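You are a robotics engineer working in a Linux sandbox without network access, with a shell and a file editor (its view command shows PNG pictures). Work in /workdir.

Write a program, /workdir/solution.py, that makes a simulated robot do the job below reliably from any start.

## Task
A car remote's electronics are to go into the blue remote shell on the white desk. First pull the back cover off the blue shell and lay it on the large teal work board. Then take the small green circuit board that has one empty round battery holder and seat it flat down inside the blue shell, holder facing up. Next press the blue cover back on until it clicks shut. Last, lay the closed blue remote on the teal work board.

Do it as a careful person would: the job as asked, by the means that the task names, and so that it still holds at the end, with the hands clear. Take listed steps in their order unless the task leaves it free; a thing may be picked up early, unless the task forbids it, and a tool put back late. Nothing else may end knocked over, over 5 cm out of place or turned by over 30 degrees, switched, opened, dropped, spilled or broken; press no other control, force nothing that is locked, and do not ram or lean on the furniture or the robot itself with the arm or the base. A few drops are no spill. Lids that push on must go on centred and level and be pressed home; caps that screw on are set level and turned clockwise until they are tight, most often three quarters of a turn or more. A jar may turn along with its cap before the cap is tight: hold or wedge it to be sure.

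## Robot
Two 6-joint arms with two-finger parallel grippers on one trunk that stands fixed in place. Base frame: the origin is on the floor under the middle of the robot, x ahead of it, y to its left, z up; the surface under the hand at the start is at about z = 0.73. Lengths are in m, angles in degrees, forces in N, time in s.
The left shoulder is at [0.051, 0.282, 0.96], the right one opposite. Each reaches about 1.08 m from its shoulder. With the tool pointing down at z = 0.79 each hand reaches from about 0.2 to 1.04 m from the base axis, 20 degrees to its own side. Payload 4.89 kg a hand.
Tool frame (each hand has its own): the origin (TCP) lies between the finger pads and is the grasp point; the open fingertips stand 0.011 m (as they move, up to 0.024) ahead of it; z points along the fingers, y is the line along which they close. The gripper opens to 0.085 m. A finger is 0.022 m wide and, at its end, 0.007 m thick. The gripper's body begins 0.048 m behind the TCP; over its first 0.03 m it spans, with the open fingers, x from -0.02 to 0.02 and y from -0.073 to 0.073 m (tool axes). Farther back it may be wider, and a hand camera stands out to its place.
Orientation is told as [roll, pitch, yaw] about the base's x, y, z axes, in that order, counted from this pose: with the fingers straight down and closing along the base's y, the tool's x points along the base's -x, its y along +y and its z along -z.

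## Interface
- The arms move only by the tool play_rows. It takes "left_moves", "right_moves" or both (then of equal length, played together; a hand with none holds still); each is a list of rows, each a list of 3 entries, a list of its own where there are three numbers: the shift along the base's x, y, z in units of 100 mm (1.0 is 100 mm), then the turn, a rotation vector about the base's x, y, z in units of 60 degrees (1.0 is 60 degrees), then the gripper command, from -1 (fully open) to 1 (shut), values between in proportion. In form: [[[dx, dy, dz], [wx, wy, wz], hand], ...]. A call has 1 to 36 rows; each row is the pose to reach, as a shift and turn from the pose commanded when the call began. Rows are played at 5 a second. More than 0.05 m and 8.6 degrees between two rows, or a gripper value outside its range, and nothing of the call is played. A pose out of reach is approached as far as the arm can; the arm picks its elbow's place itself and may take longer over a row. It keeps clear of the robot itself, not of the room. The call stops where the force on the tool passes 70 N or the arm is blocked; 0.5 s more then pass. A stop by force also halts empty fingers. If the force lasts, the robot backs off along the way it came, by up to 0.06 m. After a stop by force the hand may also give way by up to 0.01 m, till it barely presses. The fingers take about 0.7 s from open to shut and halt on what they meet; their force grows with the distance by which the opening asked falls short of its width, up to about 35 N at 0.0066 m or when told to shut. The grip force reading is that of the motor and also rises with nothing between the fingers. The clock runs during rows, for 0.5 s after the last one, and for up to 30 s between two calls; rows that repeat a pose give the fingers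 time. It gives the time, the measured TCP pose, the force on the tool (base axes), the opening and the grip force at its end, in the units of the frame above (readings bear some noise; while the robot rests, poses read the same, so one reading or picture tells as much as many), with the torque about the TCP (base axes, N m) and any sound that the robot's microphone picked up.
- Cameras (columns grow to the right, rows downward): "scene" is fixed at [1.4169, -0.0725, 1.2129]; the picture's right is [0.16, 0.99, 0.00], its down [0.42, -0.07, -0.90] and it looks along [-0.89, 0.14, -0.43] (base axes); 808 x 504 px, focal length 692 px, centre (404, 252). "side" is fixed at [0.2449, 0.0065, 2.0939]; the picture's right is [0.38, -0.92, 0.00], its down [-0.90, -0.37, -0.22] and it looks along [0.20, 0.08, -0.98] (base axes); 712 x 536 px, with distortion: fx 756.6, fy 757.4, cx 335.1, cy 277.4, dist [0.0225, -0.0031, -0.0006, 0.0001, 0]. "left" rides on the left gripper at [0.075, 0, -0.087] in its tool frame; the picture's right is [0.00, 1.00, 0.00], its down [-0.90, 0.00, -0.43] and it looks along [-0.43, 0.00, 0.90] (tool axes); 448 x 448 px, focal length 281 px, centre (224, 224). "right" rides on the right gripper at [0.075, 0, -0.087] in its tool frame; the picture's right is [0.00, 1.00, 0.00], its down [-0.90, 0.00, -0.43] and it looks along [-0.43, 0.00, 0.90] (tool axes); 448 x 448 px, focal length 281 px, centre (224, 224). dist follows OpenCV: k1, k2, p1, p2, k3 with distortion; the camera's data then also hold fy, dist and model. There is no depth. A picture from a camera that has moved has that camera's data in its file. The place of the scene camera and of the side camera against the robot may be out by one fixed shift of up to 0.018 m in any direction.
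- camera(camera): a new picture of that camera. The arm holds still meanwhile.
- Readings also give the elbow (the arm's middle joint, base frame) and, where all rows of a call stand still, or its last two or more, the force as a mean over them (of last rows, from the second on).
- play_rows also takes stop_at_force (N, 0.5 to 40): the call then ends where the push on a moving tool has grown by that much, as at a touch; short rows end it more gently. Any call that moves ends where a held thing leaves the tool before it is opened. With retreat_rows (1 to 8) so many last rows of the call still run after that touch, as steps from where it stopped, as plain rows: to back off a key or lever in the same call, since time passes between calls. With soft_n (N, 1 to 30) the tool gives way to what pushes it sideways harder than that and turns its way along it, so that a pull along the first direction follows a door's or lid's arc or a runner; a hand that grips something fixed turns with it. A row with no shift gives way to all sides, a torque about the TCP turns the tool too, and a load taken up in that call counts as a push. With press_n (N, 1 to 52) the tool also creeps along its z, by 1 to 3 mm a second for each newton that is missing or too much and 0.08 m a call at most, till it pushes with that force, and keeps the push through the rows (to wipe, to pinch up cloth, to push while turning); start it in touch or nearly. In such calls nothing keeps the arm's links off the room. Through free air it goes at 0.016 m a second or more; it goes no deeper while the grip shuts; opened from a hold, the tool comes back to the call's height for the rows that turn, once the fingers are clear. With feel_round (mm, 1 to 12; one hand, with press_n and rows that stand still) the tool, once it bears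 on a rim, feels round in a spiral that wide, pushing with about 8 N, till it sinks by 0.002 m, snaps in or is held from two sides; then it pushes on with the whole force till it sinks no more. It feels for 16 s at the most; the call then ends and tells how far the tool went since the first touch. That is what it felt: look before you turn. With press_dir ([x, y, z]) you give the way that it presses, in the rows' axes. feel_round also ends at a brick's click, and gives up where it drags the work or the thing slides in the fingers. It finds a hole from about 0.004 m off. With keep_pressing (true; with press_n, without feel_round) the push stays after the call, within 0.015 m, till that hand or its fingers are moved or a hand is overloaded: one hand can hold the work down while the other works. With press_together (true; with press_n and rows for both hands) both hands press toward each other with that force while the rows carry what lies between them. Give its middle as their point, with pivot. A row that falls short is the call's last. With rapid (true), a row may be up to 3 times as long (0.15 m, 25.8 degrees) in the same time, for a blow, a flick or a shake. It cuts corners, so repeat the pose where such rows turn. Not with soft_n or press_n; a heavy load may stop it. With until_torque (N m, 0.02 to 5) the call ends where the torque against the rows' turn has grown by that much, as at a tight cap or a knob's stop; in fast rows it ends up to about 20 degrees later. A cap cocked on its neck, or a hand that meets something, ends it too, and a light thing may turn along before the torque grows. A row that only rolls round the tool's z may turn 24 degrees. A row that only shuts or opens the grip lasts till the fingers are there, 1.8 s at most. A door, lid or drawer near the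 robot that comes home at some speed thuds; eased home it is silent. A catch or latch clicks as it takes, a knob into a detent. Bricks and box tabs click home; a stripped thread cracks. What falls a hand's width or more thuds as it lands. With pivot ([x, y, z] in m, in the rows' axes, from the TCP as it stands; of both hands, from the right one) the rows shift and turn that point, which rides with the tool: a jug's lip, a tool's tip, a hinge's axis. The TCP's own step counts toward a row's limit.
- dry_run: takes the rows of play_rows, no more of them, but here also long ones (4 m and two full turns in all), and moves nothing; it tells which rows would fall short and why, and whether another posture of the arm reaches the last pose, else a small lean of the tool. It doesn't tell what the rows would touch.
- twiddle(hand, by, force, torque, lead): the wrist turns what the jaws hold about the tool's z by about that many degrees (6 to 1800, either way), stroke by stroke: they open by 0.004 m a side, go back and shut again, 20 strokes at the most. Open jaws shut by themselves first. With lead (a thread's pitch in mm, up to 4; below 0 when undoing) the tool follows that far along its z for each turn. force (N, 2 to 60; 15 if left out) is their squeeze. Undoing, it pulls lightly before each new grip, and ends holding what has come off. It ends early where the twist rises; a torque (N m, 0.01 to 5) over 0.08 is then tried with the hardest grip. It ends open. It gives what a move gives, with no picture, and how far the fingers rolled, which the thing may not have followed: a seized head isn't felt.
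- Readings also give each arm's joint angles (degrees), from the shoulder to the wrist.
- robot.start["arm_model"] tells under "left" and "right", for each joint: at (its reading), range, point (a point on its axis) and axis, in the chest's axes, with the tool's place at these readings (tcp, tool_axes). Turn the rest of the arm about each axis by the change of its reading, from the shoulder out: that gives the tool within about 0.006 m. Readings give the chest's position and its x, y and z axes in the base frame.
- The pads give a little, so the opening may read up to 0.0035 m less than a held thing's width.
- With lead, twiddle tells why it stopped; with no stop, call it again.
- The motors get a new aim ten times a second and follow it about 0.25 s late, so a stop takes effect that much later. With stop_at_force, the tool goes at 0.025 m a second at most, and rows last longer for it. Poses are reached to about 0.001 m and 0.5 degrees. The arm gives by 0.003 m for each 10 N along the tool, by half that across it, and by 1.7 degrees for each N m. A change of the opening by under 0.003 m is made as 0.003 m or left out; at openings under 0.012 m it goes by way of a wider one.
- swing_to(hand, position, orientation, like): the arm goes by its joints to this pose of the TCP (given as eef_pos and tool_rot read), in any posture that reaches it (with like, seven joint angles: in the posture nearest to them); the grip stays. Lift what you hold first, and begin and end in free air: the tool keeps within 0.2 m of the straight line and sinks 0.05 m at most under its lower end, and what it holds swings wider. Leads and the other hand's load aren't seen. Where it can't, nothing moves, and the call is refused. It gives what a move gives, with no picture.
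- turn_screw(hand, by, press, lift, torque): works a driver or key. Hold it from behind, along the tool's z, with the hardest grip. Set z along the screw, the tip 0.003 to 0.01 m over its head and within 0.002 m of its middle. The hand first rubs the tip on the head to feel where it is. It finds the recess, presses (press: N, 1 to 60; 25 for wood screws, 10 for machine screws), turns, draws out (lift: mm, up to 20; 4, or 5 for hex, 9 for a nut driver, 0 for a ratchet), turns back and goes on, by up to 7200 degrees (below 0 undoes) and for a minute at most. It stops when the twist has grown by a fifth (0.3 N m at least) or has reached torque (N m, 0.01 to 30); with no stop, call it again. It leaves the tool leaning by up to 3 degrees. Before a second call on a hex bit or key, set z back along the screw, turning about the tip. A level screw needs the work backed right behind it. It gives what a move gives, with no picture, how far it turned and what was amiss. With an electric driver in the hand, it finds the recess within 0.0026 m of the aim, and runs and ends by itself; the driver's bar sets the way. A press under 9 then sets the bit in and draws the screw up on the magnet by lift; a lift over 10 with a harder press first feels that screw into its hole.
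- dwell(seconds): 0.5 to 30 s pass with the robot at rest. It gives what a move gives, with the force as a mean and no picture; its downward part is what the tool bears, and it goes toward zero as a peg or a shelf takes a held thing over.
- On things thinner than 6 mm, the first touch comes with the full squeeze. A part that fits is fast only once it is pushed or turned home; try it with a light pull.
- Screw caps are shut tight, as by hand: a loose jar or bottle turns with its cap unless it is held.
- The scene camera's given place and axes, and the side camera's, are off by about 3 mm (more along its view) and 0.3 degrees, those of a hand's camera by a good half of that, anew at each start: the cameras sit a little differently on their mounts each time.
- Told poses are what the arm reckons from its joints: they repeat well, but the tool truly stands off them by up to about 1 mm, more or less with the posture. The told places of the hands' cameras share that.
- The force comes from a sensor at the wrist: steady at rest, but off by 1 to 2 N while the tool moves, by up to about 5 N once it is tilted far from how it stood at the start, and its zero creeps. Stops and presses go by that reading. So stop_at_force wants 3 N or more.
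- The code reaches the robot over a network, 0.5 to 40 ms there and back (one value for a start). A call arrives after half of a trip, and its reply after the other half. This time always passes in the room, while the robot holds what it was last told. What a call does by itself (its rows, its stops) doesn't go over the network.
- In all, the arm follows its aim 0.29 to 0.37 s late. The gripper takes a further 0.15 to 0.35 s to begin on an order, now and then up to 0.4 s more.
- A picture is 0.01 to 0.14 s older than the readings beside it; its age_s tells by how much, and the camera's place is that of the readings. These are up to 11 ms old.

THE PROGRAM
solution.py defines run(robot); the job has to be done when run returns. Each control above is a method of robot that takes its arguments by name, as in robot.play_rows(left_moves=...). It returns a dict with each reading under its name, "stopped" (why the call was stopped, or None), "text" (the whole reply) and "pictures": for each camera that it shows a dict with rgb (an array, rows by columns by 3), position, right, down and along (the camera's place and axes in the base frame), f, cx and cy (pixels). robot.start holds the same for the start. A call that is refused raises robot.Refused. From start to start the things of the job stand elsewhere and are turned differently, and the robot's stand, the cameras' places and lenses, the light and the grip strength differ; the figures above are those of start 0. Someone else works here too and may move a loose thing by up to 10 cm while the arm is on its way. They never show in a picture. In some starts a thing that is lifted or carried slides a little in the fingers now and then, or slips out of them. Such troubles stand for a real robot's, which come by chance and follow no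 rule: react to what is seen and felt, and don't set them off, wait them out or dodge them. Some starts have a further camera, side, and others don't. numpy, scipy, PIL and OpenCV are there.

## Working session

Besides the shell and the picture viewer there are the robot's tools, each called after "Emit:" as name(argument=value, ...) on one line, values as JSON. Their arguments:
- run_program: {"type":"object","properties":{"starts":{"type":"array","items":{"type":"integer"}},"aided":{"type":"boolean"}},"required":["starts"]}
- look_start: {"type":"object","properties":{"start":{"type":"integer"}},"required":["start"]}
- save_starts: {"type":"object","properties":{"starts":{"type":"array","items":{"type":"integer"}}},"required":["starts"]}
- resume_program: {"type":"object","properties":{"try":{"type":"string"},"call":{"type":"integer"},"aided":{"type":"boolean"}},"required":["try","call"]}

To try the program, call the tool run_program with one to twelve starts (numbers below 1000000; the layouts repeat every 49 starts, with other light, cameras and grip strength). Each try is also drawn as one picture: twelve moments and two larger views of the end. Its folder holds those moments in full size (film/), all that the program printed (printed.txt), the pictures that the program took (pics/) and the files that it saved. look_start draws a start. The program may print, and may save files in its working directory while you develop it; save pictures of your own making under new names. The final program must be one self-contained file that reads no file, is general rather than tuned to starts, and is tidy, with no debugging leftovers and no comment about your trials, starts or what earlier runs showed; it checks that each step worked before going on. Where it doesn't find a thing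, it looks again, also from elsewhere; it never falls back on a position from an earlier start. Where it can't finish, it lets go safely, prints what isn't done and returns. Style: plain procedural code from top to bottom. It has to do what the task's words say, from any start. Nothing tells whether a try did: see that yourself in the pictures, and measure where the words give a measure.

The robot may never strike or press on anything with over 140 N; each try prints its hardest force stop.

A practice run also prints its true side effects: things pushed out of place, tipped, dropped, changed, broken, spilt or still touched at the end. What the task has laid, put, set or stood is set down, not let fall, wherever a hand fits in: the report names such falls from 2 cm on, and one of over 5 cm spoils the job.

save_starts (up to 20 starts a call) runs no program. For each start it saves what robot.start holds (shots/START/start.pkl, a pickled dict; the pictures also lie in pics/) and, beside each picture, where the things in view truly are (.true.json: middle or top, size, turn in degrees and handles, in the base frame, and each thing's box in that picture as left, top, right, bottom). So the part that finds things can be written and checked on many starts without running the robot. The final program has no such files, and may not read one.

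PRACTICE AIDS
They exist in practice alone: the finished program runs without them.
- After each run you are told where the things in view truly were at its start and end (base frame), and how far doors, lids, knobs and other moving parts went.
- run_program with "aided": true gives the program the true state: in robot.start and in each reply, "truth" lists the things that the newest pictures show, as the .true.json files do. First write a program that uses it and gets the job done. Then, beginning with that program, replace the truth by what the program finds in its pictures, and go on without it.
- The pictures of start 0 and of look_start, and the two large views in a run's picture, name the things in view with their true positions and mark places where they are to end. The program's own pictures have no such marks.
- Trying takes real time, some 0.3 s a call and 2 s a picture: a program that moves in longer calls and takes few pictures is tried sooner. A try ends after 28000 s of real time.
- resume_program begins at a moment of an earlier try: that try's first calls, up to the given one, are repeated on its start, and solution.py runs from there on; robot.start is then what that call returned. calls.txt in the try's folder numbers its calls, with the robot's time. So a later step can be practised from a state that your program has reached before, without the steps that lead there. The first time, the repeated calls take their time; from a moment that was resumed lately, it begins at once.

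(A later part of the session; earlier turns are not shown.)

Emit:
run_program(starts=[39,40,41,42,43,44], aided=true)

```text
start 39: the program ran to its end; ended at 713 s after 460 calls; force stops 0; side effects: none; picture: runs/030_start39/film.png
truly, at the start (base frame, m): new remote shell middle [0.537, -0.09, 0.735], turned -180.0 degrees; work board middle [0.497, 0.204, 0.736], turned -79.0 degrees; grey remote's circuit board middle [0.551, -0.186, 0.732], turned -128.0 degrees; blue remote's front shell top [0.53, -0.09, 0.736], turned -180.0 degrees; small plastic bag middle [0.513, 0.215, 0.744]; signal tester button middle [0.636, -0.275, 0.755], slid to -0.0 (shut 0.0, open 0.002); small plastic bag middle [0.508, 0.298, 0.744]; signal tester middle [0.63, -0.275, 0.741], turned -90.0 degrees; cell tester button middle [0.621, -0.365, 0.755], slid to -0.0 (shut 0.0, open 0.002); open plastic bag middle [0.5, 0.405, 0.789]; coin cell middle [0.492, -0.315, 0.736], turned -90.0 degrees; plastic job tag middle [0.632, -0.18, 0.731], turned -94.0 degrees; cell tester middle [0.615, -0.365, 0.742], turned -90.0 degrees; coin cell middle [0.489, -0.345, 0.736], turned -90.0 degrees; remote back cover middle [0.53, -0.09, 0.742], turned -180.0 degrees; cell tray middle [0.49, -0.345, 0.733], turned 90.0 degrees
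truly, at the end (base frame, m): new remote shell middle [0.566, 0.063, 0.747], turned 179.0 degrees; work board middle [0.497, 0.204, 0.736], turned -79.0 degrees; grey remote's circuit board middle [0.559, 0.063, 0.75], turned 179.0 degrees; blue remote's front shell top [0.56, 0.063, 0.748], turned 179.0 degrees; open plastic bag middle [0.5, 0.405, 0.789]; small plastic bag middle [0.508, 0.298, 0.744]; small plastic bag middle [0.513, 0.215, 0.744]; coin cell middle [0.492, -0.375, 0.736], turned -90.0 degrees; remote shell middle [0.557, -0.469, 0.741], turned 176.0 degrees; coin cell middle [0.489, -0.345, 0.736], turned -90.0 degrees; cell tray middle [0.49, -0.345, 0.733], turned 90.0 degrees; cell tester button middle [0.621, -0.365, 0.755], slid to -0.0 (shut 0.0, open 0.002); coin cell middle [0.492, -0.315, 0.736], turned -90.0 degrees; remote shell middle [0.557, -0.527, 0.741], turned 1.0 degrees; cell tester middle [0.615, -0.365, 0.742], turned -90.0 degrees; spares box latch middle [0.507, -0.585, 0.757], turned to -0.0 degrees (shut 0.0, open 80.0)
truly, parts that move: signal tester button slides from 0 (shut) to 2 (open) mm: -0 at the start, -0 to -0 on the way, -0 at the end; cell tester button slides from 0 (shut) to 2 (open) mm: -0 at the start, -0 to -0 on the way, -0 at the end; spares box lid turns from 0 (shut) to 175 (open) degrees: -0 at the start, -0 to -0 on the way, -0 at the end; grey remote cell clip slides from 0 (shut) to 3 (open) mm: -0 at the start, -0 to -0 on the way, -0 at the end; spares box latch turns from 0 (shut) to 80 (open) degrees: -0 at the start, -0 to -0 on the way, -0 at the end
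Setback: the fingers had no room beside the circuit board
Setback: the fingers had no room beside the circuit board
Setback: the fingers have no proper hold of the circuit board
The closed remote lies on the work board.

start 40: the program ran to its end; ended at 435 s after 294 calls; force stops 0; side effects: none; picture: runs/030_start40/film.png
truly, at the start (base frame, m): new remote shell middle [0.587, -0.14, 0.735], turned -180.0 degrees; work board middle [0.56, 0.141, 0.736], turned -161.0 degrees; grey remote's circuit board middle [0.534, -0.298, 0.732], turned -9.0 degrees; blue remote's front shell top [0.58, -0.14, 0.736], turned -180.0 degrees; cell tester button middle [0.671, -0.415, 0.755], slid to -0.0 (shut 0.0, open 0.002); signal tester button middle [0.686, -0.325, 0.755], slid to -0.0 (shut 0.0, open 0.002); cell tester middle [0.665, -0.415, 0.742], turned -90.0 degrees; signal tester middle [0.68, -0.325, 0.741], turned -90.0 degrees; coin cell middle [0.539, -0.395, 0.736], turned -90.0 degrees; coin cell middle [0.542, -0.365, 0.736], turned -90.0 degrees; coin cell middle [0.542, -0.425, 0.736], turned -90.0 degrees; cell tray middle [0.54, -0.395, 0.733], turned 90.0 degrees; small plastic bag middle [0.563, 0.165, 0.744]; remote shell middle [0.607, -0.519, 0.741], turned 176.0 degrees; remote shell middle [0.693, -0.519, 0.741], turned 3.0 degrees; used cell pot middle [0.772, -0.44, 0.753], turned -90.0 degrees
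truly, at the end (base frame, m): new remote shell middle [0.527, 0.029, 0.747], turned 179.0 degrees; work board middle [0.56, 0.141, 0.736], turned -161.0 degrees; grey remote's circuit board middle [0.52, 0.029, 0.75], turned 180.0 degrees; blue remote's front shell top [0.52, 0.029, 0.748], turned 179.0 degrees; open plastic bag middle [0.548, 0.361, 0.783]; small plastic bag middle [0.558, 0.248, 0.744]; coin cell middle [0.542, -0.425, 0.736], turned -90.0 degrees; coin cell middle [0.539, -0.395, 0.736], turned -90.0 degrees; cell tray middle [0.54, -0.395, 0.733], turned 90.0 degrees; coin cell middle [0.542, -0.365, 0.736], turned -90.0 degrees; small plastic bag middle [0.563, 0.165, 0.744]; remote shell middle [0.607, -0.519, 0.741], turned 176.0 degrees; cell tester button middle [0.671, -0.415, 0.755], slid to -0.0 (shut 0.0, open 0.002); cell tester middle [0.665, -0.415, 0.742], turned -90.0 degrees; remote shell middle [0.607, -0.577, 0.741], turned 1.0 degrees; signal tester button middle [0.686, -0.325, 0.755], slid to -0.0 (shut 0.0, open 0.002)
truly, parts that move: cell tester button slides from 0 (shut) to 2 (open) mm: -0 at the start, -0 to -0 on the way, -0 at the end; signal tester button slides from 0 (shut) to 2 (open) mm: -0 at the start, -0 to -0 on the way, -0 at the end; spares box latch turns from 0 (shut) to 80 (open) degrees: -0 at the start, -0 to -0 on the way, -0 at the end; grey remote cell clip slides from 0 (shut) to 3 (open) mm: -0 at the start, -0 to -0 on the way, -0 at the end
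The closed remote lies on the work board.

start 41: the program ran to its end; ended at 440 s after 301 calls; force stops 0; side effects: none; picture: runs/030_start41/film.png
truly, at the start (base frame, m): new remote shell middle [0.587, -0.09, 0.735], turned -180.0 degrees; work board middle [0.606, 0.193, 0.736], turned -11.0 degrees; grey remote's circuit board middle [0.556, -0.179, 0.732], turned 174.0 degrees; blue remote's front shell top [0.58, -0.09, 0.736], turned -180.0 degrees; signal tester button middle [0.686, -0.275, 0.755], slid to -0.0 (shut 0.0, open 0.002); signal tester middle [0.68, -0.275, 0.741], turned -90.0 degrees; cell tester button middle [0.671, -0.365, 0.755], slid to -0.0 (shut 0.0, open 0.002); coin cell middle [0.542, -0.315, 0.736], turned -90.0 degrees; bag of spare parts middle [0.751, 0.379, 0.764]; small plastic bag middle [0.563, 0.215, 0.744]; coin cell middle [0.539, -0.345, 0.736], turned -90.0 degrees; cell tester middle [0.665, -0.365, 0.742], turned -90.0 degrees; cell tray middle [0.54, -0.345, 0.733], turned 90.0 degrees; small plastic bag middle [0.558, 0.298, 0.744]; coin cell middle [0.542, -0.375, 0.736], turned -90.0 degrees; plastic job tag middle [0.682, -0.18, 0.731], turned -94.0 degrees
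truly, at the end (base frame, m): new remote shell middle [0.623, 0.093, 0.747], turned 180.0 degrees; work board middle [0.606, 0.193, 0.736], turned -11.0 degrees; grey remote's circuit board middle [0.615, 0.094, 0.75], turned 180.0 degrees; blue remote's front shell top [0.616, 0.093, 0.748], turned 180.0 degrees; small plastic bag middle [0.558, 0.298, 0.744]; open plastic bag middle [0.55, 0.415, 0.784]; small plastic bag middle [0.563, 0.215, 0.744]; coin cell middle [0.542, -0.375, 0.736], turned -90.0 degrees; coin cell middle [0.539, -0.345, 0.736], turned -90.0 degrees; cell tray middle [0.54, -0.345, 0.733], turned 90.0 degrees; remote shell middle [0.607, -0.469, 0.741], turned 176.0 degrees; coin cell middle [0.542, -0.315, 0.736], turned -90.0 degrees; remote shell middle [0.607, -0.527, 0.741], turned 1.0 degrees; spares box latch middle [0.557, -0.585, 0.757], turned to -0.0 degrees (shut 0.0, open 80.0); cell tester button middle [0.671, -0.365, 0.755], slid to -0.0 (shut 0.0, open 0.002); cell tester middle [0.665, -0.365, 0.742], turned -90.0 degrees
truly, parts that move: signal tester button slides from 0 (shut) to 2 (open) mm: -0 at the start, -0 to -0 on the way, -0 at the end; cell tester button slides from 0 (shut) to 2 (open) mm: -0 at the start, -0 to -0 on the way, -0 at the end; spares box latch turns from 0 (shut) to 80 (open) degrees: -0 at the start, -0 to -0 on the way, -0 at the end; spares box lid turns from 0 (shut) to 175 (open) degrees: -0 at the start, -0 to -0 on the way, -0 at the end; grey remote cell clip slides from 0 (shut) to 3 (open) mm: -0 at the start, -0 to -0 on the way, -0 at the end
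The closed remote lies on the work board.

start 42: the program ran to its end; ended at 643 s after 430 calls; force stops 0; side effects: none; picture: runs/030_start42/film.png
truly, at the start (base frame, m): new remote shell middle [0.537, -0.04, 0.735], turned -180.0 degrees; work board middle [0.498, 0.287, 0.736], turned 54.0 degrees; grey remote's circuit board middle [0.458, -0.195, 0.732], turned -110.0 degrees; blue remote's front shell top [0.53, -0.04, 0.736], turned -180.0 degrees; cell tester button middle [0.621, -0.315, 0.755], slid to -0.0 (shut 0.0, open 0.002); signal tester button middle [0.636, -0.225, 0.755], slid to -0.0 (shut 0.0, open 0.002); cell tester middle [0.615, -0.315, 0.742], turned -90.0 degrees; coin cell middle [0.492, -0.265, 0.736], turned -90.0 degrees; coin cell middle [0.489, -0.295, 0.736], turned -90.0 degrees; signal tester middle [0.63, -0.225, 0.741], turned -90.0 degrees; cell tray middle [0.49, -0.295, 0.733], turned 90.0 degrees; coin cell middle [0.492, -0.325, 0.736], turned -90.0 degrees; remote shell middle [0.557, -0.419, 0.741], turned 176.0 degrees; remote shell middle [0.643, -0.419, 0.741], turned 3.0 degrees; used cell pot middle [0.722, -0.34, 0.753], turned -90.0 degrees; plastic job tag middle [0.632, -0.13, 0.731], turned -94.0 degrees
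truly, at the end (base frame, m): new remote shell middle [0.495, 0.114, 0.747], turned 179.0 degrees; work board middle [0.498, 0.287, 0.736], turned 54.0 degrees; grey remote's circuit board middle [0.487, 0.114, 0.75], turned 178.0 degrees; blue remote's front shell top [0.488, 0.114, 0.748], turned 179.0 degrees; small plastic bag middle [0.513, 0.265, 0.744]; remote shell middle [0.557, -0.419, 0.741], turned 176.0 degrees; small plastic bag middle [0.508, 0.348, 0.744]; spares box latch middle [0.507, -0.535, 0.757], turned to -0.0 degrees (shut 0.0, open 80.0); remote shell middle [0.557, -0.477, 0.741], turned 1.0 degrees; open plastic bag middle [0.5, 0.455, 0.789]; spares box lid middle [0.6, -0.535, 0.766], turned to -0.0 degrees (shut 0.0, open 175.0); coin cell middle [0.492, -0.325, 0.736], turned -90.0 degrees; remote shell middle [0.557, -0.535, 0.741], turned -3.0 degrees; coin cell middle [0.489, -0.295, 0.736], turned -90.0 degrees; cell tester button middle [0.621, -0.315, 0.755], slid to -0.0 (shut 0.0, open 0.002); cell tray middle [0.49, -0.295, 0.733], turned 90.0 degrees
truly, parts that move: cell tester button slides from 0 (shut) to 2 (open) mm: -0 at the start, -0 to -0 on the way, -0 at the end; signal tester button slides from 0 (shut) to 2 (open) mm: -0 at the start, -0 to -0 on the way, -0 at the end; spares box lid turns from 0 (shut) to 175 (open) degrees: -0 at the start, -0 to -0 on the way, -0 at the end; grey remote cell clip slides from 0 (shut) to 3 (open) mm: -0 at the start, -0 to -0 on the way, -0 at the end; spares box latch turns from 0 (shut) to 80 (open) degrees: -0 at the start, -0 to -0 on the way, -0 at the end
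Setback: the cover slipped out of the fingers
Setback: the fingers had no room beside the cover
Setback: the fingers had no room beside the cover
The closed remote lies on the work board.

start 43: the program ran to its end; ended at 545 s after 358 calls; force stops 0; side effects: none; picture: runs/030_start43/film.png
truly, at the start (base frame, m): new remote shell middle [0.587, -0.04, 0.735], turned -180.0 degrees; work board middle [0.611, 0.225, 0.736], turned 172.0 degrees; grey remote's circuit board middle [0.591, -0.132, 0.732], turned 15.0 degrees; blue remote's front shell top [0.58, -0.04, 0.736], turned -180.0 degrees; bag of spare parts middle [0.751, 0.431, 0.764]; cell tester button middle [0.671, -0.315, 0.755], slid to -0.0 (shut 0.0, open 0.002); cell tester middle [0.665, -0.315, 0.742], turned -90.0 degrees; coin cell middle [0.542, -0.325, 0.736], turned -90.0 degrees; remote shell middle [0.607, -0.419, 0.741], turned 176.0 degrees; coin cell middle [0.539, -0.295, 0.736], turned -90.0 degrees; signal tester button middle [0.686, -0.225, 0.755], slid to -0.0 (shut 0.0, open 0.002); small plastic bag middle [0.563, 0.265, 0.744]; cell tray middle [0.54, -0.295, 0.733], turned 90.0 degrees; coin cell middle [0.542, -0.265, 0.736], turned -90.0 degrees; small plastic bag middle [0.558, 0.348, 0.744]; signal tester middle [0.68, -0.225, 0.741], turned -90.0 degrees
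truly, at the end (base frame, m): new remote shell middle [0.608, 0.129, 0.747], turned -179.0 degrees; work board middle [0.611, 0.225, 0.736], turned 172.0 degrees; grey remote's circuit board middle [0.601, 0.128, 0.75], turned -179.0 degrees; blue remote's front shell top [0.601, 0.129, 0.748], turned -179.0 degrees; small plastic bag middle [0.563, 0.265, 0.744]; small plastic bag middle [0.558, 0.348, 0.744]; spares box latch middle [0.558, -0.535, 0.757], turned to -0.0 degrees (shut 0.0, open 80.0); remote shell middle [0.607, -0.419, 0.741], turned 176.0 degrees; coin cell middle [0.542, -0.325, 0.736], turned -90.0 degrees; remote shell middle [0.607, -0.477, 0.741], turned 1.0 degrees; coin cell middle [0.539, -0.295, 0.736], turned -90.0 degrees; open plastic bag middle [0.548, 0.463, 0.777]; cell tray middle [0.54, -0.295, 0.733], turned 90.0 degrees; remote back cover middle [0.601, 0.129, 0.754], turned -180.0 degrees; spares box lid middle [0.65, -0.535, 0.766], turned to -0.0 degrees (shut 0.0, open 175.0); remote shell middle [0.607, -0.535, 0.741], turned -3.0 degrees
truly, parts that move: cell tester button slides from 0 (shut) to 2 (open) mm: -0 at the start, -0 to -0 on the way, -0 at the end; signal tester button slides from 0 (shut) to 2 (open) mm: -0 at the start, -0 to -0 on the way, -0 at the end; spares box latch turns from 0 (shut) to 80 (open) degrees: -0 at the start, -0 to -0 on the way, -0 at the end; spares box lid turns from 0 (shut) to 175 (open) degrees: -0 at the start, -0 to -0 on the way, -0 at the end; grey remote cell clip slides from 0 (shut) to 3 (open) mm: -0 at the start, -0 to -0 on the way, -0 at the end
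The closed remote lies on the work board.

start 44: the program ran to its end; ended at 626 s after 424 calls; force stops 0; side effects: none; picture: runs/030_start44/film.png
truly, at the start (base frame, m): new remote shell middle [0.587, -0.09, 0.735], turned -180.0 degrees; work board middle [0.528, 0.203, 0.736], turned 8.0 degrees; grey remote's circuit board middle [0.597, -0.172, 0.732], turned -161.0 degrees; blue remote's front shell top [0.58, -0.09, 0.736], turned -180.0 degrees; cell tester button middle [0.671, -0.365, 0.755], slid to -0.0 (shut 0.0, open 0.002); cell tester middle [0.665, -0.365, 0.742], turned -90.0 degrees; signal tester button middle [0.686, -0.275, 0.755], slid to -0.0 (shut 0.0, open 0.002); used cell pot middle [0.772, -0.39, 0.753], turned -90.0 degrees; signal tester middle [0.68, -0.275, 0.741], turned -90.0 degrees; thin coin cell middle [0.772, -0.378, 0.735], turned -90.0 degrees; remote shell middle [0.693, -0.469, 0.741], turned 3.0 degrees; thin coin cell middle [0.772, -0.402, 0.735], turned -90.0 degrees; remote shell middle [0.607, -0.469, 0.741], turned 176.0 degrees; coin cell middle [0.542, -0.375, 0.736], turned -90.0 degrees; coin cell middle [0.539, -0.345, 0.736], turned -90.0 degrees; small plastic bag middle [0.563, 0.215, 0.744]
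truly, at the end (base frame, m): new remote shell middle [0.667, 0.122, 0.747], turned -180.0 degrees; work board middle [0.528, 0.203, 0.736], turned 8.0 degrees; grey remote's circuit board middle [0.66, 0.123, 0.75], turned -179.0 degrees; blue remote's front shell top [0.66, 0.122, 0.748], turned -180.0 degrees; small plastic bag middle [0.558, 0.298, 0.744]; open plastic bag middle [0.549, 0.412, 0.784]; small plastic bag middle [0.563, 0.215, 0.744]; coin cell middle [0.542, -0.375, 0.736], turned -90.0 degrees; coin cell middle [0.539, -0.345, 0.736], turned -90.0 degrees; cell tray middle [0.54, -0.345, 0.733], turned 90.0 degrees; remote shell middle [0.607, -0.469, 0.741], turned 176.0 degrees; coin cell middle [0.542, -0.315, 0.736], turned -90.0 degrees; remote shell middle [0.607, -0.527, 0.741], turned 1.0 degrees; spares box latch middle [0.557, -0.585, 0.757], turned to -0.0 degrees (shut 0.0, open 80.0); cell tester button middle [0.671, -0.365, 0.755], slid to -0.0 (shut 0.0, open 0.002); cell tester middle [0.665, -0.365, 0.742], turned -90.0 degrees
truly, parts that move: cell tester button slides from 0 (shut) to 2 (open) mm: -0 at the start, -0 to -0 on the way, -0 at the end; signal tester button slides from 0 (shut) to 2 (open) mm: -0 at the start, -0 to -0 on the way, -0 at the end; spares box latch turns from 0 (shut) to 80 (open) degrees: -0 at the start, -0 to -0 on the way, -0 at the end; spares box lid turns from 0 (shut) to 175 (open) degrees: -0 at the start, -0 to -0 on the way, -0 at the end; grey remote cell clip slides from 0 (shut) to 3 (open) mm: -0 at the start, -0 to -0 on the way, -0 at the end
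Setback: the cover slipped out of the fingers
The closed remote lies on the work board.
```

```bash
cd /workdir/dev && python3 build.py && wc -l /workdir/solution.py && diff /workdir/solution.py src.py && echo same; cat build.py
```

```text
880 /workdir/solution.py
same
import sys
s=open('/workdir/dev/src.py').read()
for f in sys.argv[1:]: s+=open('/workdir/dev/'+f).read()
open('/workdir/solution.py','w').write(s); compile(s,'s','exec')
```

```bash
cd /workdir/dev && sed -n 1,440p src.py
```

```text
"""Opens the blue remote, seats the circuit board in it, closes it and lays it on the work board.

The hand cameras find the parts by colour and measure them by fitting their outlines; heights are
confirmed by touch. A pose is [x, y, z, yaw, pitch, roll], with the part's x axis towards its wide
end. For the shell and the cover, its origin is the middle of the assembled remote's underside.
"""
import cv2
import numpy as np
from scipy.ndimage import gaussian_filter1d, map_coordinates
from scipy.optimize import least_squares
from scipy.spatial.transform import Rotation

LEFT, RIGHT = 'left', 'right'
OTHER = {LEFT: RIGHT, RIGHT: LEFT}
UP = np.array([0.0, 0.0, 1.0])

DESK = 0.730                # height of the desk
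BOARD = DESK + 0.012        # top of the work board
CARRY = DESK + 0.030        # underside of a carried part
REMOTE_TOP = 0.0157         # top of the cover over the remote's underside
RIM_TOP = 0.0085            # top of the shell's rim, on which the cover lies
SHELL_FLOOR = 0.006         # where the circuit board lies in the shell
PCB_FACE = 0.0012           # thickness of the bare circuit board
HOLDER_X = 0.0158           # middle of the battery holder along the circuit board
CAMERA_X = 0.075            # distance of a hand camera from the tool's axis
OPEN_YAW, OPEN_PITCH = -55.0, 65.0  # how the right hand leans in under the left one
FULL_OPENING = 0.085
MIN_TILT = 8.0              # a smaller tilt is within the error of measuring
MAX_TILT = 24.0             # a part that leans on something lies no steeper than this
MAX_STEPS = 50              # the program gives up after so many steps, repeated ones included,
MAX_REPEATS = 5             # or when the same setback, other than a slip, has come more often than this

# For each part: the hand that takes it, that hand's yaw against the part's, the grasp point along the part,
# its width there, the openings for touching and for passing it, the height touched and that of the gripping tips.
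GRASPS = {
    'cover': {'hand': LEFT, 'turn': 180, 'x': 0.010, 'width': 0.0395, 'probe': 0.0, 'pass': 0.048,
              'top': REMOTE_TOP, 'tips': 0.0102},
    'shell': {'hand': LEFT, 'turn': 180, 'x': 0.021, 'width': 0.0393, 'probe': 0.028, 'pass': 0.055,
              'top': RIM_TOP, 'tips': 0.0012},
    'pcb': {'hand': RIGHT, 'turn': 0, 'x': HOLDER_X, 'width': 0.0248, 'probe': 0.028, 'pass': 0.033,
            'top': PCB_FACE, 'tips': PCB_FACE},
}
PARKING = {LEFT: np.array([0.52, 0.28, 0.98]), RIGHT: np.array([0.50, -0.42, 0.98])}
LOOKOUTS = {LEFT: [(0.62, -0.05, 0), (0.60, 0.12, 0), (0.72, -0.10, 0), (0.52, -0.10, -60), (0.70, 0.20, -60)],
            RIGHT: [(0.62, -0.15, 0), (0.76, -0.24, 0), (0.62, -0.15, 90), (0.52, -0.26, 0), (0.70, 0.0, 0)]}

state = {}


class Setback(Exception):
    """A check failed: whatever is held is set down and the scene is looked at afresh."""


class Slip(Setback):
    """A part has slid in the fingers or out of them."""


# ---------------------------------------------------------------- geometry

def wrap(angle):
    return (angle + 180.0) % 360.0 - 180.0


def heading(yaw):
    return np.array([np.cos(np.radians(yaw)), np.sin(np.radians(yaw)), 0.0])


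def spin(yaw):
    return np.column_stack([heading(yaw), heading(yaw + 90), UP])


def rotation(yaw, pitch=0.0, roll=0.0):
    cos, sin = np.cos(np.radians([pitch, roll])), np.sin(np.radians([pitch, roll]))
    return spin(yaw) @ [[cos[0], sin[0] * sin[1], sin[0] * cos[1]],
                        [0.0, cos[1], -sin[1]],
                        [-sin[0], cos[0] * sin[1], cos[0] * cos[1]]]


def tool_axes(yaw, pitch=0.0, roll=0.0):
    return rotation(yaw, pitch, roll) * [-1.0, 1.0, -1.0]


def level(point, yaw):
    return np.array([*point[:3], yaw, 0.0, 0.0])


def raised(pose, height):
    return pose + [0.0, 0.0, height, 0.0, 0.0, 0.0]


def tilt(pose):
    return np.linalg.norm(pose[4:])


def to_base(pose, points):
    return np.asarray(points) @ rotation(*pose[3:]).T + pose[:3]


def apart(a, b, distance, angle):
    return np.linalg.norm(a[:2] - b[:2]) > distance or abs(wrap(a[3] - b[3])) > angle


def contour(half, levels, channel):
    """Edge points of a symmetric outline, given by half of its corners and its (height, inset) levels in mm.

    The channel is one whose value falls outwards across the edge.
    """
    corners = np.array(half) / 1000
    corners = np.vstack([corners * [1, -1], corners[::-1]])
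    points, tangents = [], []
    for a, b in zip(corners, np.roll(corners, -1, axis=0)):
        length = np.linalg.norm(b - a)
        count = max(1, int(length / 0.002))
        for share in (np.arange(count) + 1) / (count + 1):
            points.append([*(a + share * (b - a)), 0.0])
            tangents.append([*((b - a) / length), 0.0])
    outward = np.cross(tangents, UP)
    rings = np.array([points + (height * UP - inset * outward) / 1000 for height, inset in levels])
    return {'corners': corners, 'rings': rings, 'tangents': np.array(tangents), 'channel': channel}


MODELS = {
    'pcb': [contour([(-33.9, 10), (3.5, 15.5), (28, 14.55), (33.5, 8)], [(0, 0), (1.2, 0)], 'green'),
            contour([(10.9, 1.3), (12.2, 3.6), (14.5, 4.9), (17.1, 4.9), (19.4, 3.6), (20.7, 1.3)],
                    [(1.5, 0)], 'red')],
    'cover': [contour([(-37.6, 7), (-37, 10), (-35.2, 12.8), (-32.5, 14.5), (-29.5, 15.2), (2, 19.4), (6, 19.65),
                       (27, 18.5), (30.5, 17.8), (33.6, 15.8), (36.2, 12.7), (37.6, 9.3), (37.9, 6)],
                      [(8.7, 0.6), (13, 0.05), (15, 0.45)], 'blue'),
              contour([(-30, 11), (-26, 11)], [(15.7, 0)], 'red')],
    'shell': [contour([(-35.1, 11.1), (3.8, 16.9), (29, 15.9), (35.1, 9.1)], [(8.5, 0)], 'cavity')],
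}
COLOUR = {'pcb': 'green', 'cover': 'blue', 'shell': 'blue'}
NAME = {'pcb': 'the circuit board', 'cover': 'the cover', 'shell': 'the shell'}


# ---------------------------------------------------------------- pictures

def desk_white(rgb):
    """The colour of the white desk in a picture that shows much of it."""
    high, low = rgb.max(-1), rgb.min(-1)
    return np.median(rgb[(low > 0.62 * high) & (high < 254) & (high > 0.6 * np.percentile(high, 90))], axis=0)


def develop(shot, white, shift):
    """A picture's camera, corrected by shift, and the colour channels in which the parts stand out."""
    rgb = (shot['rgb'] / white).astype(np.float32)
    red, green, blue = np.moveaxis(rgb, -1, 0)
    high, low = rgb.max(-1), rgb.min(-1)
    axes = np.column_stack([shot['right'], shot['down'], shot['along']])
    yaw = np.degrees(np.arctan2(axes[1, 0], axes[0, 0])) - 90
    return {'origin': shot['position'] + spin(yaw) @ shift, 'axes': axes, 'yaw': yaw, 'f': shot['f'],
            'centre': np.array([shot['cx'], shot['cy']]) - 0.5,
            'bright': high + 0.1,
            'red': red,
            'green': green - 0.5 * (red + blue),
            'blue': blue - 1.35 * green + 0.35 * red,
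            'board': np.minimum(green - red, 4 * (blue - green)) / (high + 0.1) - 0.13,
            'desk': np.minimum(low / (high + 0.02) - 0.72, low - 0.5),
            'cavity': -0.3 * (low + 0.02) / (high + 0.02) - 0.1 * np.log(red + green + 0.1)}


def project(pic, points):
    rays = (points - pic['origin']) @ pic['axes']
    return pic['centre'] + pic['f'] * rays[..., :2] / np.maximum(rays[..., 2:], 0.01)


def top_view(pic, image, z, step):
    """The image as a map of the plane at height z, and the base position of each of its cells."""
    height = pic['origin'][2] - z
    middle = pic['origin'] + pic['axes'][:, 2] * height / -pic['axes'][2, 2]
    span = np.arange(-height, height, step)
    cells = np.stack(np.broadcast_arrays(middle[0] + span, middle[1] + span[:, None], z), axis=-1)
    return cv2.remap(image, project(pic, cells).astype(np.float32), None, cv2.INTER_LINEAR), cells


def find_edges(pic, pose, outline, reach):
    """Looks for the outline within reach of its place: model points, edge pixels, normals and which are clear."""
    pixels = project(pic, to_base(pose, outline['rings']))
    along = project(pic, to_base(pose, outline['rings'][0] + 0.001 * outline['tangents'])) - pixels[0]
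    along /= np.linalg.norm(along, axis=1, keepdims=True)
    normals = along[:, ::-1] * [-1, 1]
    index = np.arange(len(normals))
    ring = (pixels * normals).sum(-1).argmax(0)
    points, pixels = outline['rings'][ring, index], pixels[ring, index]

    reach = max(2.0, reach * pic['f'] / np.linalg.norm(pose[:3] - pic['origin']))
    steps = np.arange(-reach - 3, reach + 3.1, 0.25)
    lines = pixels[:, None] + steps[:, None] * normals[:, None]
    profiles = np.mean([map_coordinates(pic[outline['channel']], (lines + side * along[:, None]).T[::-1],
                                        order=1, mode='nearest').T for side in (-1.2, 0, 1.2)], axis=0)
    slopes = -4 * gaussian_filter1d(profiles, 3, axis=1, order=1)[:, 11:-11]
    best = slopes[:, 1:-1].argmax(1) + 1
    before, peak, after = (slopes[index, best + k] for k in (-1, 0, 1))
    offsets = steps[11 + best] + 0.125 * (before - after) / np.minimum(before - 2 * peak + after, -1e-9)
    inside = (np.abs(pixels - pic['centre']) < pic['centre'] - 3).all(1)
    clear = inside & (peak > np.maximum(before, after)) & (peak > max(0.01, 0.25 * np.percentile(peak, 70)))
    return points, pixels + offsets[:, None] * normals, normals, clear


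def fit(pics, part, guess, reach, slack=0.008, may_tilt=False):
    """Fits a part's model to pictures; its height may differ from the guess by about slack.

    Returns the pose and the share of the model that the worst of the pictures bears out.
    """
    pose = np.array(guess, float) if may_tilt else level(guess, guess[3])
    units = np.array([0.001, 0.001, min(0.001, slack), 1.0, may_tilt, may_tilt])
    for reach in reach * np.array([1.0] * may_tilt + [1.0, 0.5, 0.25, 0.0]):
        edges = [(pic, k, *find_edges(pic, pose, outline, reach))
                 for pic in pics for k, outline in enumerate(MODELS[part])]

        def misses(x):
            # x[6:] lets each outline appear a little fatter or thinner, as blur makes it
            moved = pose + x[:6] * units
            axes = rotation(*moved[3:]).T
            return [(((found - project(pic, points @ axes + moved[:3])) * normals).sum(1) - x[6 + k])[clear]
                    for pic, k, points, found, normals, clear in edges]

        def cost(x):
            moved = pose + x[:6] * units
            return np.concatenate(misses(x) + [[(moved[2] - guess[2]) / slack], moved[4:] / 10, x[6:], 0.01 * x])

        x = least_squares(cost, np.zeros(6 + len(MODELS[part])), loss='soft_l1', f_scale=0.3, max_nfev=8).x
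        shares = [np.sum(np.abs(miss) < 1.0) / len(edge[2]) for miss, edge in zip(misses(x), edges)]
        pose = pose + x[:6] * units
    share = np.average(np.reshape(shares, (len(pics), -1)), 1, [3, 1][:len(MODELS[part])]).min()
    return pose, share if tilt(pose) < MAX_TILT else 0.0


def likely_places(pic, part, z):
    """Rough poses of the patches that are most like the part in colour and shape."""
    step, size = 0.0015, 71
    plane = z + MODELS[part][0]['rings'][-1, 0, 2]
    view, cells = top_view(pic, np.clip(pic[COLOUR[part]] / pic['bright'], 0, 0.2), plane, step)
    yaws = np.arange(0, 360, 10)
    scores = []
    for yaw in yaws:
        body = np.zeros((size, size), np.uint8)
        corners = MODELS[part][0]['corners'] @ spin(yaw)[:2, :2].T / step + size // 2
        cv2.fillConvexPoly(body, np.round(corners * 16).astype(np.int32), 1, shift=4)
        border = cv2.dilate(body, cv2.getStructuringElement(cv2.MORPH_ELLIPSE, (11, 11))) - body
        scores.append(cv2.filter2D(view, -1, body / body.sum() - border / border.sum(),
                                   borderType=cv2.BORDER_CONSTANT))
    score, turn = np.max(scores, axis=0), np.argmax(scores, axis=0)
    # first the separate patches, then places within them, as touching parts merge into one patch
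    for spacing, count in ((0.035, 3), (0.012, 8)):
        untried = score.copy()
        for _ in range(count):
            cell = np.unravel_index(untried.argmax(), score.shape)
            if untried[cell] > 0.04:
                yield level([*cells[cell][:2], z], yaws[turn[cell]])
            untried[np.linalg.norm(cells - cells[cell], axis=-1) < spacing] = 0


def detect(pic, part, z=DESK + 0.002):
    """The part's pose in the picture, or None."""
    def best_fit(name, place):
        fits = [fit([pic], name, level([*place[:2], z], place[3] + turn), 0.005) for turn in (0, 180)]
        if max(share for _, share in fits) < 0.85:
            fits += [fit([pic], name, level([*pose[:2], z], pose[3]), 0.005, may_tilt=True) for pose, _ in fits]
        return max(fits, key=lambda result: result[1])

    found, best = None, 0.65
    for place in likely_places(pic, part, z):
        pose, share = best_fit(part, place)
        # from afar the cover also passes for the shell's cavity, but not the other way round
        if share > best and abs(pose[2] - z) < 0.035 and not (part == 'shell' and best_fit('cover', pose)[1] > 0.85):
            found, best = pose, share
        if best > 0.8:
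            break
    return found


def shell_around(pics, pcb):
    """The pose of the shell if the circuit board lies flat down inside it, else None."""
    shell, share = fit(pics, 'shell', raised(pcb, -SHELL_FLOOR), 0.002, slack=0.001)
    cavity = MODELS['shell'][0]['corners'].astype(np.float32) * 1000
    corners = (to_base(pcb, np.pad(MODELS['pcb'][0]['corners'], ((0, 0), (0, 1)))) - shell[:3]) @ spin(shell[3])
    overhang = -min(cv2.pointPolygonTest(cavity, (x, y), True) for x, y, _ in corners * 1000) / 1000
    flat = not tilt(pcb) and pcb[2] - shell[2] < SHELL_FLOOR + 0.001 and abs(pcb[2] - DESK - SHELL_FLOOR) < 0.003
    return shell if share > 0.72 and overhang < 0.0004 and flat else None


def free_room(pic, surface, z):
    """For each cell of a map of the desk or the work board, the distance to anything but that bare surface."""
    step = 0.002
    view, cells = top_view(pic, cv2.GaussianBlur(pic[surface], (0, 0), 1.5), z, step)
    bare = cv2.morphologyEx((view > 0).astype(np.uint8), cv2.MORPH_CLOSE, np.ones((3, 3), np.uint8))
    return cv2.distanceTransform(np.pad(bare, 1), cv2.DIST_L2, 5)[1:-1, 1:-1] * step, cells


def board_share(pic, pose):
    """The share of the cover's close surroundings that is work board."""
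    outline = MODELS['cover'][0]
    points = to_base(pose, outline['rings'][0] + 0.009 * np.cross(outline['tangents'], UP))
    return np.mean(map_coordinates(pic['board'], project(pic, points).T[::-1], order=1, cval=-1) > -0.03)


# ---------------------------------------------------------------- moving

def tcp(hand):
    return np.array(state['readings'][hand + '_eef_pos'])


def attitude(hand):
    """The tool's yaw, pitch and roll; the yaw counts on past half a turn, as the wrist does."""
    roll, pitch, yaw = state['readings'][hand + '_tool_rot']
    return np.array([state['yaw'][hand] + wrap(yaw - state['yaw'][hand]), pitch, roll])


def opening(hand):
    return state['readings'][hand + '_gripper_width']


def leaning():
    return attitude(RIGHT)[1] > OPEN_PITCH - 10


def tip_length(width):
    """How far the fingertips stand ahead of the TCP at this opening."""
    return np.interp(width, [0, 0.02, 0.032, 0.04, 0.06, 0.085], [0.0239, 0.0241, 0.0233, 0.0223, 0.0187, 0.0108])


def middle_yaw(hand, place):
    """The yaw at which the wrist is in the middle of its range, with the tool pointing down at this place."""
    side = 1 if hand == LEFT else -1
    dx, dy = place[0] - 0.06, place[1] - side * 0.42
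    return np.degrees(np.arctan2(dy, dx) + side * np.arcsin(0.134 / np.hypot(dx, dy)))


def reachable(hand, place, yaw):
    middle = middle_yaw(hand, place)
    return middle + np.clip(wrap(yaw - middle), -172, 172)


def play(hand, rows, **options):
    """Plays (shift, turn) rows, checks that nothing was lost or hit, and tells whether a touch ended them."""
    command = 1 - 2 * state['opening'][hand] / FULL_OPENING
    moves = [[(10 * shift).tolist(), (turn / 60).tolist(), command] for shift, turn in rows]
    reply = state['readings'] = state['robot'].play_rows(**{hand + '_moves': moves}, **options)
    state['yaw'][hand] = attitude(hand)[0]
    state['heard'] += ' '.join(line for line in reply['text'].splitlines() if line.startswith('heard'))
    touched = 'changed by as much' in (reply['stopped'] or '')
    for side, held in state['held'].items():
        if opening(side) < 0.012 or f'({side} hand): the held thing left' in (reply['stopped'] or ''):
            raise Slip(NAME[held['part']] + ' slipped out of the fingers')
    if reply['stopped'] and not touched:
        raise Setback(reply['stopped'])
    return touched


def move(hand, position, yaw=None, pitch=0.0, roll=0.0, step=0.04, rest=2, **options):
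    """Moves in a straight line, keeping the attitude if no yaw is given, and tells whether it met something."""
    for _ in range(4):
        angles = attitude(hand)
        shift = position - tcp(hand)
        turn = np.zeros(3) if yaw is None else [yaw, pitch, roll] - angles
        count = int(max(1, np.ceil(np.linalg.norm(shift) / step), np.ceil(np.linalg.norm(turn) / 8)))
        most = 20 if np.linalg.norm(turn) > 160 else 34
        shares = np.minimum(np.arange(1, count + rest + 1) / count, 1)[:most if count > most else None]
        turns = Rotation.from_matrix([tool_axes(*(angles + share * turn)) @ tool_axes(*angles).T for share in shares])
        if play(hand, zip(np.outer(shares, shift), turns.as_rotvec(degrees=True)), **options):
            return True
        if count <= most:
            break
    return False


def rise(hand, height, step=0.01):
    move(hand, tcp(hand) + height * UP, step=step, rest=0)


def feel(hand, position, step=0.001):
    """Creeps towards the position and tells whether the hand touched something on the way."""
    return move(hand, position, step=step, rest=0, stop_at_force=3)


def touch_down(hand, depth):
    return feel(hand, tcp(hand) - depth * UP)


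def hold_still(hand, **options):
    play(hand, np.zeros((5, 2, 3)), **options)


def set_fingers(hand, width):
    state['opening'][hand] = width
    hold_still(hand)


def park(hand):
    if np.linalg.norm(tcp(hand) - PARKING[hand]) > 0.02:
        if tcp(hand)[2] < DESK + 0.12:
            move(hand, np.append(tcp(hand)[:2], DESK + 0.13), step=0.02, rest=0)
        state['opening'][hand] = FULL_OPENING
        move(hand, PARKING[hand], 0.0, rest=0)


# ---------------------------------------------------------------- looking

def picture(hand):
    shot = state['robot'].camera(camera=hand)['pictures'][hand]
    if hand not in state['white']:
        state['white'][hand] = desk_white(shot['rgb'].astype(np.float32))
    return develop(shot, state['white'][hand], state['camera shift'][hand])


def survey(hand, lookout):
    x, y, yaw = lookout
    state['opening'][hand] = FULL_OPENING
    move(hand, np.array([x, y, DESK + 0.27]), yaw, 15.0)
    return picture(hand)


def view(hand, pose, yaw, z, ahead, side=0.0):
    """A picture with the TCP at height z, in which the pose lies so far ahead of the camera and to its side."""
    place = np.append(pose[:2], z) + spin(yaw) @ [CAMERA_X - ahead, side, 0.0]
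    move(hand, place, yaw, step=0.025 if hand in state['held'] else 0.04)
    return picture(hand)


def measure(hand, part, guess, turn):
    """Triangulates a part from three close views, following it if it has moved: pose and pictures, or None."""
    state['opening'][hand] = FULL_OPENING
    for _ in range(3):
        yaw = reachable(hand, guess, guess[3] + turn)
        z = np.clip(guess[2], DESK, BOARD) + 0.07
        pics = [view(hand, guess, yaw, z, 0.025)]
        found = detect(pics[0], part, np.clip(guess[2], DESK - RIM_TOP, BOARD))
        if found is None:
            return None
        if not apart(found, guess, 0.015, 10):
            pics += [view(hand, found, yaw, z, ahead, side) for ahead, side in ((0.03, 0.05), (0.09, 0.0))]
            pose, share = max((fit(pics, part, start, 0.006, 0.02, may_tilt=True)
                               for start in (found, level(found, found[3]))), key=lambda result: result[1])
            if share > 0.55:
                return pose if tilt(pose) > MIN_TILT else fit(pics, part, pose, 0.002, slack=0.02)[0], pics
        guess = found
    return None
```

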